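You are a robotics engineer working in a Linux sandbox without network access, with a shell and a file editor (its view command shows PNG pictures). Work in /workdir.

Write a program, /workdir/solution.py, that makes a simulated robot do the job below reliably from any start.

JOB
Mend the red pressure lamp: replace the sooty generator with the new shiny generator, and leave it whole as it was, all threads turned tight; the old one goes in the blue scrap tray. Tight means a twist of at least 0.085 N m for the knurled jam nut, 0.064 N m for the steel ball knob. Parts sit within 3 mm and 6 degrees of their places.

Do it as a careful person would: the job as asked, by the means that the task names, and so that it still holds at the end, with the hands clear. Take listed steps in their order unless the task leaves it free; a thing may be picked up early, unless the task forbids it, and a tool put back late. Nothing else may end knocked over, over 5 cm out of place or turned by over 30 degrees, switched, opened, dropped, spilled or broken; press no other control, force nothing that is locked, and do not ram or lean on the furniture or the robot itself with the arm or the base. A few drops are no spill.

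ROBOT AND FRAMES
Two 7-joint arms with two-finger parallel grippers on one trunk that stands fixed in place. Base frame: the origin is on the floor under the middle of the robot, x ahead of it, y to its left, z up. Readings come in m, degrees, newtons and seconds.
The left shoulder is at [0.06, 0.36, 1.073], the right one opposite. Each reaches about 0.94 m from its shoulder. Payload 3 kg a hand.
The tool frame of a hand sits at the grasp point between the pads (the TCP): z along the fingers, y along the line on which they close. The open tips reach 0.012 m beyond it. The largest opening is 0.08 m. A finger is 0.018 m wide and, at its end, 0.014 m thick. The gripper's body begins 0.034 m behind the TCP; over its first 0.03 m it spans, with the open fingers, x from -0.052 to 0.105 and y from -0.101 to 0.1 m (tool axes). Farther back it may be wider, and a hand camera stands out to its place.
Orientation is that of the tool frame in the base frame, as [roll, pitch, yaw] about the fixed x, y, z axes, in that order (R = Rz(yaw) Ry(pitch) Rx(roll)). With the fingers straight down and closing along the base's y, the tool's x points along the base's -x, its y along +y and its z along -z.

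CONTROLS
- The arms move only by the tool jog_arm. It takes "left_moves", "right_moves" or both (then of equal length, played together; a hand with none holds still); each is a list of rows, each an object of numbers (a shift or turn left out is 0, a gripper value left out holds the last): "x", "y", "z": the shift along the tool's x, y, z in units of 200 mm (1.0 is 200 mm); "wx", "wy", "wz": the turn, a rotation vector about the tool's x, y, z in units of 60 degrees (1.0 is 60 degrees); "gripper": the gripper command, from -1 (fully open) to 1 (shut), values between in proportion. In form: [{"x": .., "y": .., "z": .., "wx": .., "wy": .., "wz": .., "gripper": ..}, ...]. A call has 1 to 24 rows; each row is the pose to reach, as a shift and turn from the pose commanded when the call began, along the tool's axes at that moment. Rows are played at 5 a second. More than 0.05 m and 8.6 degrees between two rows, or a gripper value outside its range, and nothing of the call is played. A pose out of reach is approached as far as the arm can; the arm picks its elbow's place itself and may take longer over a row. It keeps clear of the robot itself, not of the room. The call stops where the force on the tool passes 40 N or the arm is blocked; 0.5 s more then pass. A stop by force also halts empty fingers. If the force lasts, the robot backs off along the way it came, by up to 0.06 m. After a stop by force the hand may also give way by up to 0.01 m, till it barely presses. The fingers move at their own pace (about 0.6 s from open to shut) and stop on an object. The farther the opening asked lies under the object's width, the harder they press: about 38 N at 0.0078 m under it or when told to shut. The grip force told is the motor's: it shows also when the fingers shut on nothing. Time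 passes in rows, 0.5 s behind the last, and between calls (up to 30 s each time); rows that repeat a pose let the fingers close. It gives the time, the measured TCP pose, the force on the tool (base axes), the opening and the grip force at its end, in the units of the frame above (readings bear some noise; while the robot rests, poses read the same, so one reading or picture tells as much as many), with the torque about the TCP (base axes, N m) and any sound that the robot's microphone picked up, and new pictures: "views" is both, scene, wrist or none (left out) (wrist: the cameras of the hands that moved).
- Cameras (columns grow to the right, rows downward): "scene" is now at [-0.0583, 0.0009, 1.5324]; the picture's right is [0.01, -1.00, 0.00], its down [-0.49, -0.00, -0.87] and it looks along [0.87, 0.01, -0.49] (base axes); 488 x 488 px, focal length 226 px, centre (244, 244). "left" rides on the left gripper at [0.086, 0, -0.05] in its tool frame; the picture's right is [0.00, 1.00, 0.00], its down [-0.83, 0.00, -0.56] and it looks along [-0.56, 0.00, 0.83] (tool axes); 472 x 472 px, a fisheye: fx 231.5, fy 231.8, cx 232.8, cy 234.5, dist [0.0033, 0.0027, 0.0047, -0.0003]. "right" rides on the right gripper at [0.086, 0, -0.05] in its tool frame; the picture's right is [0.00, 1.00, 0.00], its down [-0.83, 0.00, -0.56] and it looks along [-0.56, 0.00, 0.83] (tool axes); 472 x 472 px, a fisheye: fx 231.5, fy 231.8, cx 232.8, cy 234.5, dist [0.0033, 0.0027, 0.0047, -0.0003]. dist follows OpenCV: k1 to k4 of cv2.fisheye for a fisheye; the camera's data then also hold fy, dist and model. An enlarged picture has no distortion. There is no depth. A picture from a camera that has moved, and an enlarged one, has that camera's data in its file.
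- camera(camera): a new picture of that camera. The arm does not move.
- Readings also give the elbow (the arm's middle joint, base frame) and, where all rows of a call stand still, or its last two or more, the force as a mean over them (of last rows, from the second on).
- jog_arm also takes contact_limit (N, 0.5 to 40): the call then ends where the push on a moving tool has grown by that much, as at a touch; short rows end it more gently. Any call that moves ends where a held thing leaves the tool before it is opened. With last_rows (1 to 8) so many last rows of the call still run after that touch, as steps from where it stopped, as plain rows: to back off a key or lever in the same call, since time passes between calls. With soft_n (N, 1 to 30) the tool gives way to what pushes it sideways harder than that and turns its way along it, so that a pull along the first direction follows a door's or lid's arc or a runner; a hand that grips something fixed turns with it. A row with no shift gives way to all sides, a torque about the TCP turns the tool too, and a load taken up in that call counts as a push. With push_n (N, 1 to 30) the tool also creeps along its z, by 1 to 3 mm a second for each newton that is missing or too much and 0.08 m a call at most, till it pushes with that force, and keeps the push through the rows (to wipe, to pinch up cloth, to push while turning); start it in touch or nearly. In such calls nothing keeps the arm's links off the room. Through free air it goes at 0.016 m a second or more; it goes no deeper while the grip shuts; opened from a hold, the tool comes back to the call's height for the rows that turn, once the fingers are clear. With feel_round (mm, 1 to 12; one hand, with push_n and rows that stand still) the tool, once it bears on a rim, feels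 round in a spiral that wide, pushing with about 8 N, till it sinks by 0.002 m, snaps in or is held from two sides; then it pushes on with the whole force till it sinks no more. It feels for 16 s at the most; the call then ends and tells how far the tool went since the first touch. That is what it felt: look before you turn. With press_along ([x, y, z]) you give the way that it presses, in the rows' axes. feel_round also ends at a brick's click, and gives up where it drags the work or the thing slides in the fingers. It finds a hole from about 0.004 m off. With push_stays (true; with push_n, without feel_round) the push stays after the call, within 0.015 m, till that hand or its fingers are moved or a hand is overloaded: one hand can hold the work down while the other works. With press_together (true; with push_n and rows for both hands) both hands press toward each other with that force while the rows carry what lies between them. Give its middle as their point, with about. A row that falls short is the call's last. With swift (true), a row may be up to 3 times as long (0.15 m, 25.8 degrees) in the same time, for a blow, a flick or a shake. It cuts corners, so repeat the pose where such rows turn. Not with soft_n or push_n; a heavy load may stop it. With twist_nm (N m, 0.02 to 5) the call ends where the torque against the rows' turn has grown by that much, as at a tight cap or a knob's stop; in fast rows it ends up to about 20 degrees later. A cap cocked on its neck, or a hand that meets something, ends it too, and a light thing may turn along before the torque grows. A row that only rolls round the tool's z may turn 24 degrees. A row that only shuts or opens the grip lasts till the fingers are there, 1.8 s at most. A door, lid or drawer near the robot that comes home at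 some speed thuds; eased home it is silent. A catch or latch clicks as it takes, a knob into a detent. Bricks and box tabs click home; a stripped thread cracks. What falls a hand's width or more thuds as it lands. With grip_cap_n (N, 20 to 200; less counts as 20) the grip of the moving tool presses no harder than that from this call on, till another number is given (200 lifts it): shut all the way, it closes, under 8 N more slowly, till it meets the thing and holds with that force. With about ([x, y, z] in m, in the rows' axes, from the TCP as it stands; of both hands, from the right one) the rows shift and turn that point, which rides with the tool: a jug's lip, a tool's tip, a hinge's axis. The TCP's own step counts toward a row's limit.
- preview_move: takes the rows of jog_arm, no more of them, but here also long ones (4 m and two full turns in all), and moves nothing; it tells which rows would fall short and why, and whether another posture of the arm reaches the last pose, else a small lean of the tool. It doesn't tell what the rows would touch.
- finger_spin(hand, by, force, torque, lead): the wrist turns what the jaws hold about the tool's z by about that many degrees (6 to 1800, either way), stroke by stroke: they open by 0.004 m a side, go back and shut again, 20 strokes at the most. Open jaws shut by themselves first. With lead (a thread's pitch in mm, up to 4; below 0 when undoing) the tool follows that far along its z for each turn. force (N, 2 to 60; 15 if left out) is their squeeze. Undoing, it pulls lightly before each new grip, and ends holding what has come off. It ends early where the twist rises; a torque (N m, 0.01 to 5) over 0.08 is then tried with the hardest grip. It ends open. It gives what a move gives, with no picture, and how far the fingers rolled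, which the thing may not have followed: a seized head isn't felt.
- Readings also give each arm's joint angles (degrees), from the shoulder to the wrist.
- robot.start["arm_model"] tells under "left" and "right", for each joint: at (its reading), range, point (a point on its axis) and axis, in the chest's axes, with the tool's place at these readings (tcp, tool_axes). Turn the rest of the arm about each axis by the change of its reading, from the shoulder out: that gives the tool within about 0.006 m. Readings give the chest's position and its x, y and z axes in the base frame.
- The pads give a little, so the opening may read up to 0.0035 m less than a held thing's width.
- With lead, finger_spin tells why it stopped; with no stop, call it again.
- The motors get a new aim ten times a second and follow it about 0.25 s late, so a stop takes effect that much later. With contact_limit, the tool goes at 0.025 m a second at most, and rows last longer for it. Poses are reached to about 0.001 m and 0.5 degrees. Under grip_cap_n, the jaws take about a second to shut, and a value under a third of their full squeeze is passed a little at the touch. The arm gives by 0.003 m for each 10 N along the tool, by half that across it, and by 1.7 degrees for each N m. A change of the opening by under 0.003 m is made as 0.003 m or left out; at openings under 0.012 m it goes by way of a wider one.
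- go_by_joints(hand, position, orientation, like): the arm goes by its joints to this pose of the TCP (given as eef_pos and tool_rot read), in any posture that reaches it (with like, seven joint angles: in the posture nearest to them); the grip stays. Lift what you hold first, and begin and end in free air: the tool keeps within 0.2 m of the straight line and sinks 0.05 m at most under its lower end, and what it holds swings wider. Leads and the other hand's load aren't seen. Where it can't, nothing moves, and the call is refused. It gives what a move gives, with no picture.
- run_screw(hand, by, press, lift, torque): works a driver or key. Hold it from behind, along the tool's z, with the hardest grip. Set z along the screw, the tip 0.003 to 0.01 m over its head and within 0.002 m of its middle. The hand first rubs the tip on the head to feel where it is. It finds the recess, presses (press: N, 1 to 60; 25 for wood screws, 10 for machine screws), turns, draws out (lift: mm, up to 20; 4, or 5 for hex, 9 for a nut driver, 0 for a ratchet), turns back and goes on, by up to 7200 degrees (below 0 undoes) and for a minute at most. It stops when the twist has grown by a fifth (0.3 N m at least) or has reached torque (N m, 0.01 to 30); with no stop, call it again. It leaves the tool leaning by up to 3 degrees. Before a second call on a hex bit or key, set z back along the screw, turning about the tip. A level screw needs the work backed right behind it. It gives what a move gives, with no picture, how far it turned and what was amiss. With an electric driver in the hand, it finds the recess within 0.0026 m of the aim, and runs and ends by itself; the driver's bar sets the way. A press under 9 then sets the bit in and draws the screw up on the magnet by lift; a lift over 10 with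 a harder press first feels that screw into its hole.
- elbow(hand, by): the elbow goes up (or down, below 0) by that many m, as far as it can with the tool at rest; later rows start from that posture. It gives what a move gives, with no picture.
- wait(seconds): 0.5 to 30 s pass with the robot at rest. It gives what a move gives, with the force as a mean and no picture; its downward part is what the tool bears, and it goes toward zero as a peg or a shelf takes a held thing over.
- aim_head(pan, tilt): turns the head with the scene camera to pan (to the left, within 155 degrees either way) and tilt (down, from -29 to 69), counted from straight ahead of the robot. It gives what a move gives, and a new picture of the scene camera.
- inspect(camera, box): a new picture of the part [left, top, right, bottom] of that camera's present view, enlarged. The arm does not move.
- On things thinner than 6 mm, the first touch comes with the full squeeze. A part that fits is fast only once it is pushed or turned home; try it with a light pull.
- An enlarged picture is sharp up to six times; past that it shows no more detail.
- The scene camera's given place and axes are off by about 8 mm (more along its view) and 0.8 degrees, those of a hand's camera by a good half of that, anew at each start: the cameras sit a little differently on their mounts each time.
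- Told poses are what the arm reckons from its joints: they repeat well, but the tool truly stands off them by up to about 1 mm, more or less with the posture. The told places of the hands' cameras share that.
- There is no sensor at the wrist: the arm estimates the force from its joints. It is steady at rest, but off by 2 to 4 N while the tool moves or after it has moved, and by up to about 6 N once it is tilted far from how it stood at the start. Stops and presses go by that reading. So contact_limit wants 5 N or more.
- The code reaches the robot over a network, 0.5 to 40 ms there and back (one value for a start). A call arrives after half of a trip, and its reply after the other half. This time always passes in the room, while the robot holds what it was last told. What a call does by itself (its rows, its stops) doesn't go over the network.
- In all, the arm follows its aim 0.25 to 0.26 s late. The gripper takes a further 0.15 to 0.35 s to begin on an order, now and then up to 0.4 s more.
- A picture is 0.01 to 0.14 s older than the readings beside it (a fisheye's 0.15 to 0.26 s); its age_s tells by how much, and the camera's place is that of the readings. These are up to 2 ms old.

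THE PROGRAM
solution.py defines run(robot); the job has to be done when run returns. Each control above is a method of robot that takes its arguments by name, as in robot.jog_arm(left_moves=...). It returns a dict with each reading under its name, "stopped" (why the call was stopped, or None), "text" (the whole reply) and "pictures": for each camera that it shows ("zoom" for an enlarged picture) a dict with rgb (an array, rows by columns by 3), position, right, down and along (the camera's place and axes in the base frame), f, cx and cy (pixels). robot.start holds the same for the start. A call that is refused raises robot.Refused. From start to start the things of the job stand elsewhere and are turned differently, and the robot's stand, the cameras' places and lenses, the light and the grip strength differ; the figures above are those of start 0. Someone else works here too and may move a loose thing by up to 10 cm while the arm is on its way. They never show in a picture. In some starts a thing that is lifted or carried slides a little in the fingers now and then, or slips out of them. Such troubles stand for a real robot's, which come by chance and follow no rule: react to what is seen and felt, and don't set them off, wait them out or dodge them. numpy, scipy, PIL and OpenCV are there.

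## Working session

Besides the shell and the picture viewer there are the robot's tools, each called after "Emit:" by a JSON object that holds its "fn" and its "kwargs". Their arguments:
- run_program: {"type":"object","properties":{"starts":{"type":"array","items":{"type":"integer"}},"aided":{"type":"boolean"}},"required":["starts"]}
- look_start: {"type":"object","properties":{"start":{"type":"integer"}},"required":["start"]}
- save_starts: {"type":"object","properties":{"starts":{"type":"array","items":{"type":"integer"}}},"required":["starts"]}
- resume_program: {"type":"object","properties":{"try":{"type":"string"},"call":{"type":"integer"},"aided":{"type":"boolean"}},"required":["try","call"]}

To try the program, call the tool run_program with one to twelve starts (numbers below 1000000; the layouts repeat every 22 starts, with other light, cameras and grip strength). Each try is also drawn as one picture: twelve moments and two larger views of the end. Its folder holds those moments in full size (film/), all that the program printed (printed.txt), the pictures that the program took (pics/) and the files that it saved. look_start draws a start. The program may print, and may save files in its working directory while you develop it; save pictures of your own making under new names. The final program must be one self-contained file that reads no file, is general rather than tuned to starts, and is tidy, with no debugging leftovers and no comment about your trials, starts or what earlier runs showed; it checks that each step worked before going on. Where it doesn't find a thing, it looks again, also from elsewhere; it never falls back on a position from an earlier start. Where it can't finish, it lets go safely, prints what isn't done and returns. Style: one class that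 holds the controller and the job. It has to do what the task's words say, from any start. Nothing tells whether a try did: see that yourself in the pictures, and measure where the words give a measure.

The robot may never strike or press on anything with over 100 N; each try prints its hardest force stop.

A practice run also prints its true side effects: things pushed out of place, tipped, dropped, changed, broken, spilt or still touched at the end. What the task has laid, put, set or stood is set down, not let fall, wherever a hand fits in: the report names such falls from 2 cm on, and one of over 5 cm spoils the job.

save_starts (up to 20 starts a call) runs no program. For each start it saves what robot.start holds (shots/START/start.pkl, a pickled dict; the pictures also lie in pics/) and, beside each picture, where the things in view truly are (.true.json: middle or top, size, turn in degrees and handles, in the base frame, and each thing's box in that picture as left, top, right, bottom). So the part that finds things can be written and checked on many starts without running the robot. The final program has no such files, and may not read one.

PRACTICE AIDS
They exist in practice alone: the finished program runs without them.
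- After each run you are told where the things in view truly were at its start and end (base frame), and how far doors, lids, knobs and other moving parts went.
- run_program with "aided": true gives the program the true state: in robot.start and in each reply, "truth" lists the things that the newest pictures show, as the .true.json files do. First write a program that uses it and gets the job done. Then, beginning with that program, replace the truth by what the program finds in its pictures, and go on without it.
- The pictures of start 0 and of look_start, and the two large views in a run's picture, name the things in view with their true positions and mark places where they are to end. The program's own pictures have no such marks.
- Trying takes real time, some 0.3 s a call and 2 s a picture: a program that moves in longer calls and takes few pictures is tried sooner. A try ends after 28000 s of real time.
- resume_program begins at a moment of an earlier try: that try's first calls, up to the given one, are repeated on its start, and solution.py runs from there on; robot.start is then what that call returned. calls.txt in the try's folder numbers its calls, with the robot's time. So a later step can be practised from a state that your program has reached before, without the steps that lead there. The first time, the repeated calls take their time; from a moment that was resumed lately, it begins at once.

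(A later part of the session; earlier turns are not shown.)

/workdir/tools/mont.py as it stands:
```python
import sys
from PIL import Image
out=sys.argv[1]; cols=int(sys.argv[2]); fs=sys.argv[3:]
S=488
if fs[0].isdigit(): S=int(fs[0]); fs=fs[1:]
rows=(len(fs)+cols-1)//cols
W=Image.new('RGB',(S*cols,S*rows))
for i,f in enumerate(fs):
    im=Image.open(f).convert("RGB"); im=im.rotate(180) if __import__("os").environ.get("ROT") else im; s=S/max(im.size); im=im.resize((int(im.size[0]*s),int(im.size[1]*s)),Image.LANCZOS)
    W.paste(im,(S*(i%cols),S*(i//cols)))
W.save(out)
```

```bash
cd /workdir && OMP_NUM_THREADS=1 python3 dev/b82.py
```

```text
9 [0.756 0.059 0.831] [-0.003  0.    -0.006 -0.105 -0.259  0.691]
154 [  7.856  -2.083 120.21 ] [ -2.3 -22.4   2.4] 0.58 cpu 3.2
159 [-16.285  10.654 120.039] [11.6 -6.6 -8.6] 0.44 cpu 3.6
176 [ -0.547   6.207 125.707] [  2.9 -18.2   2.5] 0.59 cpu 3.5
193 [-14.625 -19.459 116.674] [-11.  -10.5  -8.6] 0.45 cpu 3.5
210 [  1.062 -24.058 126.232] [-14.9 -19.3  -3.8] 0.52 cpu 3.2
154 [ 14.444   4.211 123.853] [  1.6 -26.4  -0.4] 0.49 cpu 3.0
159 [  8.427  -0.795 126.187] [ -0.7 -23.4  -1.5] 0.74 cpu 1.5
176 [ -1.116   9.415 119.743] [  4.4 -17.2   1.1] 0.67 cpu 3.3
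193 [  9.468   0.488 123.526] [ -0. -24.  -2.] 0.69 cpu 2.7
210 [  9.467  -0.602 123.845] [ -0.9 -23.6  -1.4] 0.73 cpu 4.1
```

```bash
cd /workdir && cmp solution.py runs/066_start82/solution.py && cmp solution.py dev/final_v10.py && echo same; for s in 75 79; do echo start $s; grep -n finger_spin runs/066_start$s/calls.txt | tr '\n' ';'; echo; done; tail -75 runs/066_start79/calls.txt | awk '{printf "%s:%s ", $1, substr($4,1,3)}'; echo; tail -40 runs/066_start75/calls.txt | awk '{printf "%s:%s ", $1, substr($4,1,3)}'; echo; ls runs/066_start79/film; python3 tools/mont.py /tmp/m.png 5 300 $(for s in 74 75 76 77 78 79 80 81 83; do ls runs/066_start$s/pics/*_zoom.png | tail -1; done)
```

```text
same
start 75
39:39 112.7 s finger_spin;40:40 175.4 s finger_spin;41:41 235.4 s finger_spin;619:619 1178.8 s finger_spin;620:620 1241.5 s finger_spin;621:621 1266.0 s finger_spin;
start 79
39:39 111.8 s finger_spin;40:40 188.0 s finger_spin;41:41 233.5 s finger_spin;664:664 1233.9 s finger_spin;665:665 1296.7 s finger_spin;666:666 1322.1 s finger_spin;
598:jog 599:jog 600:wai 601:ins 602:jog 603:jog 604:jog 605:wai 606:ins 607:ins 608:ins 609:ins 610:ins 611:ins 612:ins 613:ins 614:ins 615:ins 616:ins 617:ins 618:ins 619:jog 620:jog 621:wai 622:ins 623:jog 624:jog 625:jog 626:jog 627:jog 628:jog 629:jog 630:wai 631:ins 632:jog 633:jog 634:wai 635:ins 636:jog 637:jog 638:jog 639:jog 640:jog 641:wai 642:ins 643:jog 644:jog 645:jog 646:wai 647:ins 648:jog 649:jog 650:jog 651:jog 652:jog 653:jog 654:wai 655:ins 656:jog 657:jog 658:wai 659:ins 660:ins 661:jog 662:jog 663:jog 664:fin 665:fin 666:fin 667:jog 668:wai 669:ins 670:jog 671:jog 672:jog 
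588:ins 589:jog 590:jog 591:jog 592:jog 593:jog 594:wai 595:ins 596:jog 597:jog 598:jog 599:jog 600:jog 601:wai 602:ins 603:jog 604:jog 605:jog 606:jog 607:jog 608:jog 609:wai 610:ins 611:jog 612:jog 613:wai 614:ins 615:ins 616:jog 617:jog 618:jog 619:fin 620:fin 621:fin 622:jog 623:wai 624:ins 625:jog 626:jog 627:jog 
00_0s.png
01_27s.png
02_112s.png
03_255s.png
04_324s.png
05_404s.png
06_500s.png
07_619s.png
08_763s.png
09_893s.png
10_1103s.png
11_1329s.png
```

View /tmp/m.png

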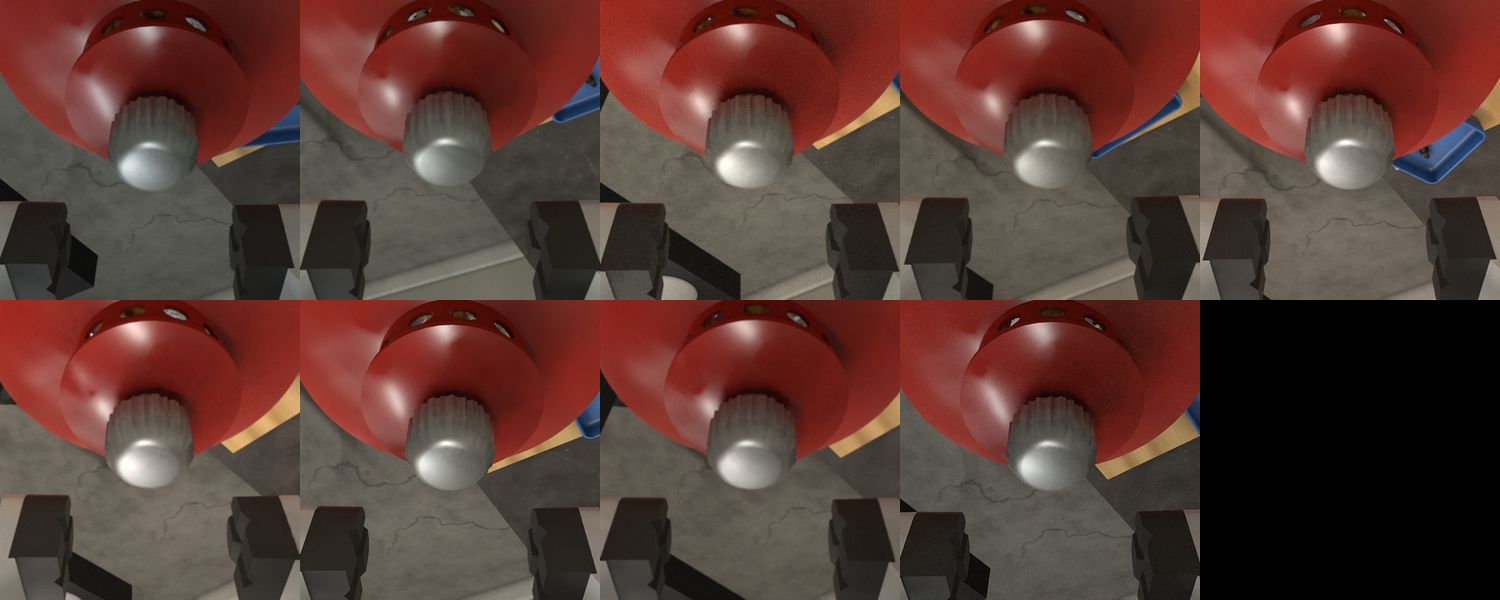

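View /workdir/runs/066_start79/film.png

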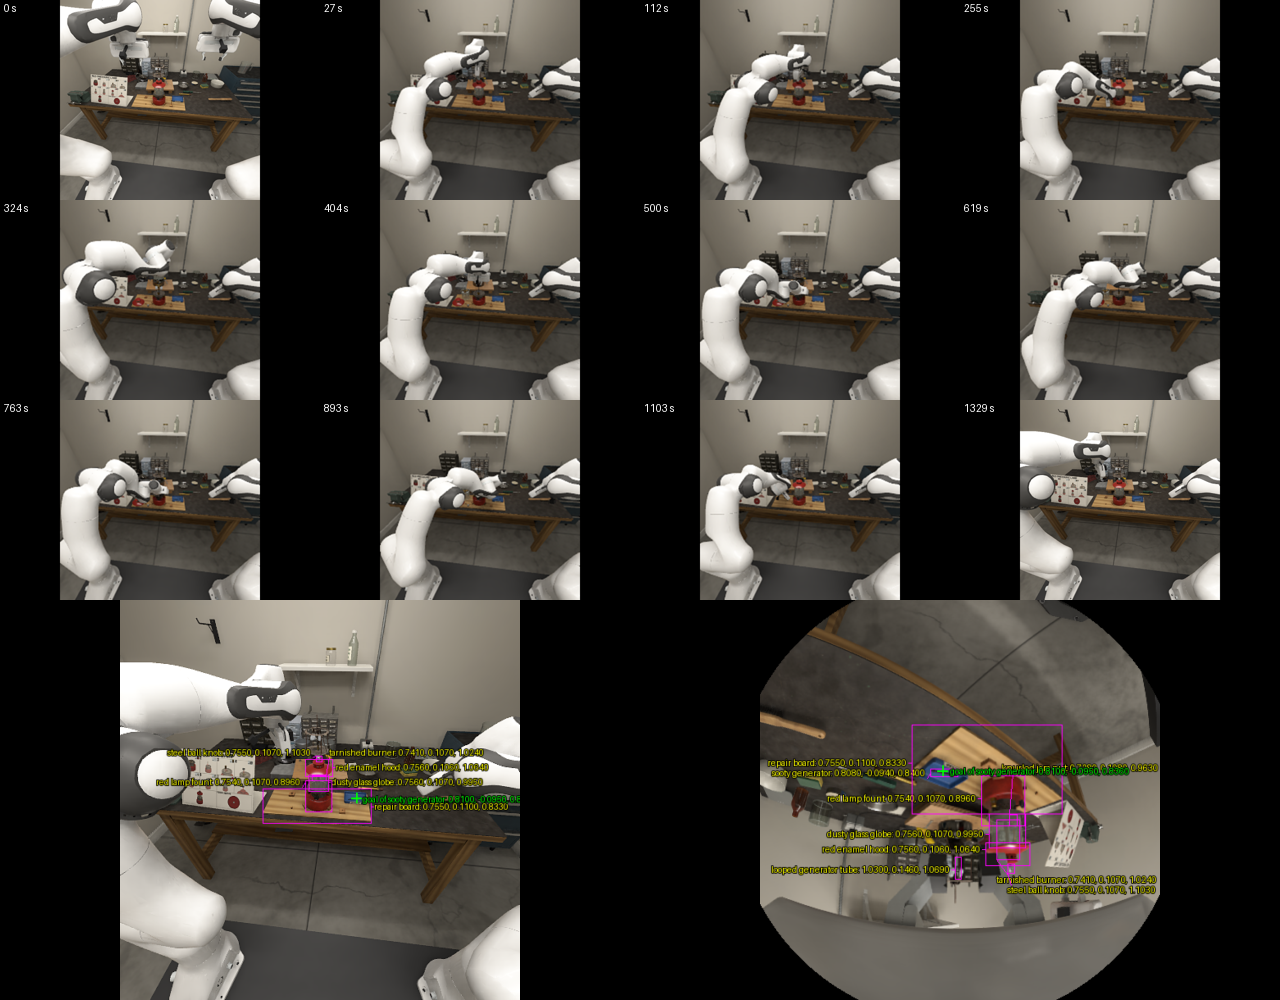

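```bash
cd /workdir && P=runs/066_start79/pics; ls $P/*.png | tail -26 | xargs -n1 basename | tr '\n' ' '; python3 tools/mont.py /tmp/m.png 4 330 $(ls $P/*.png | tail -22 | sed -n '1,4p;15,22p')
```

```text
620_zoom.png 624_zoom.png 631_zoom.png 638_zoom.png 643_zoom.png 644_zoom.png 645_zoom.png 646_zoom.png 647_zoom.png 648_zoom.png 649_zoom.png 650_zoom.png 651_zoom.png 652_zoom.png 653_zoom.png 654_zoom.png 655_zoom.png 660_zoom.png 669_zoom.png 673_zoom.png 680_zoom.png 685_zoom.png 693_zoom.png 698_zoom.png 699_zoom.png 710_zoom.png 
```

View /tmp/m.png

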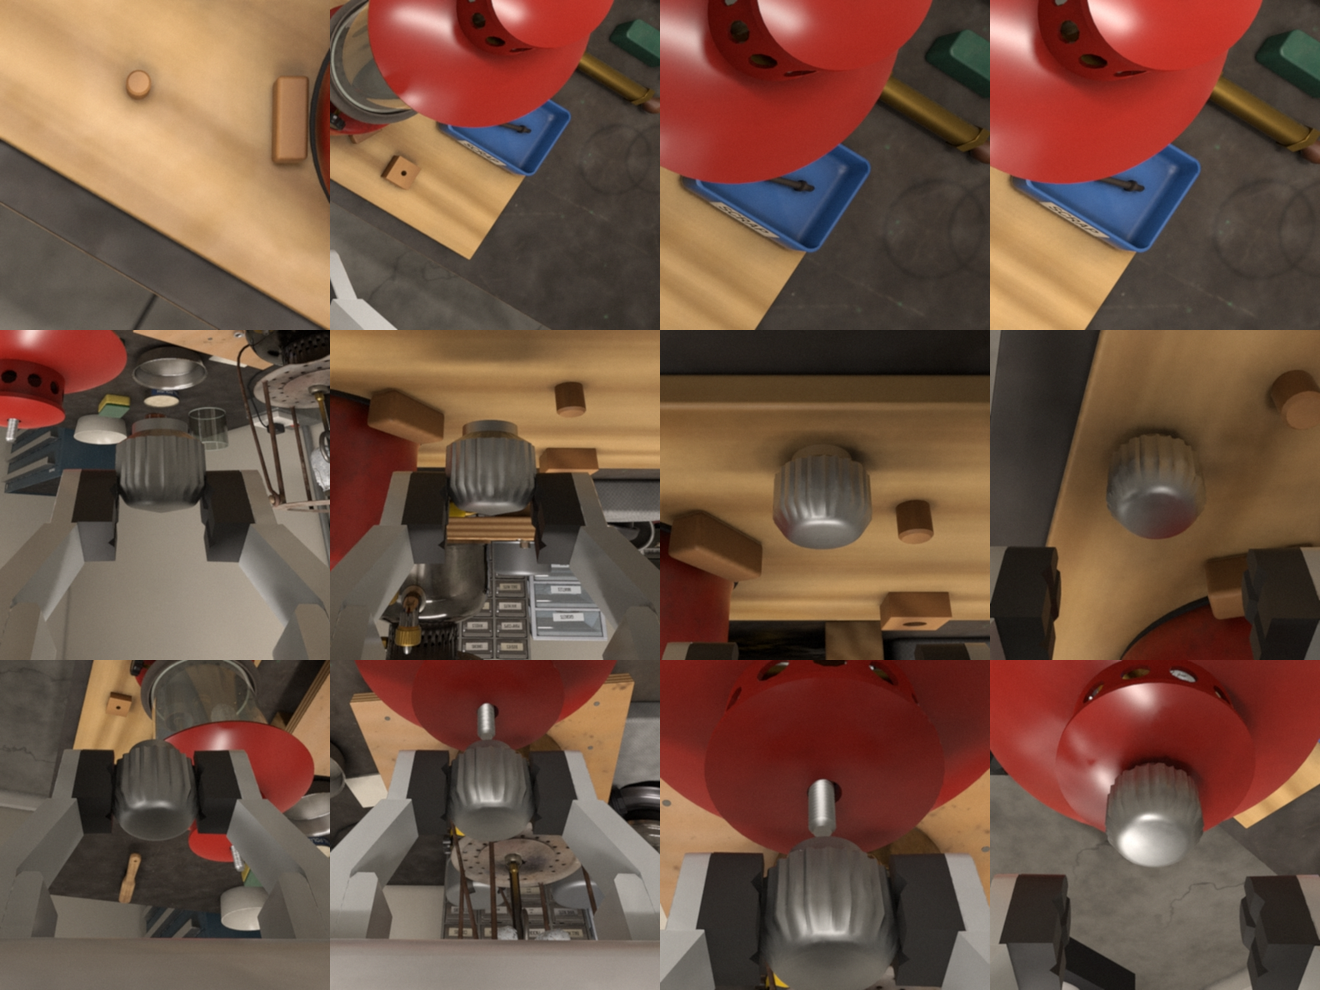

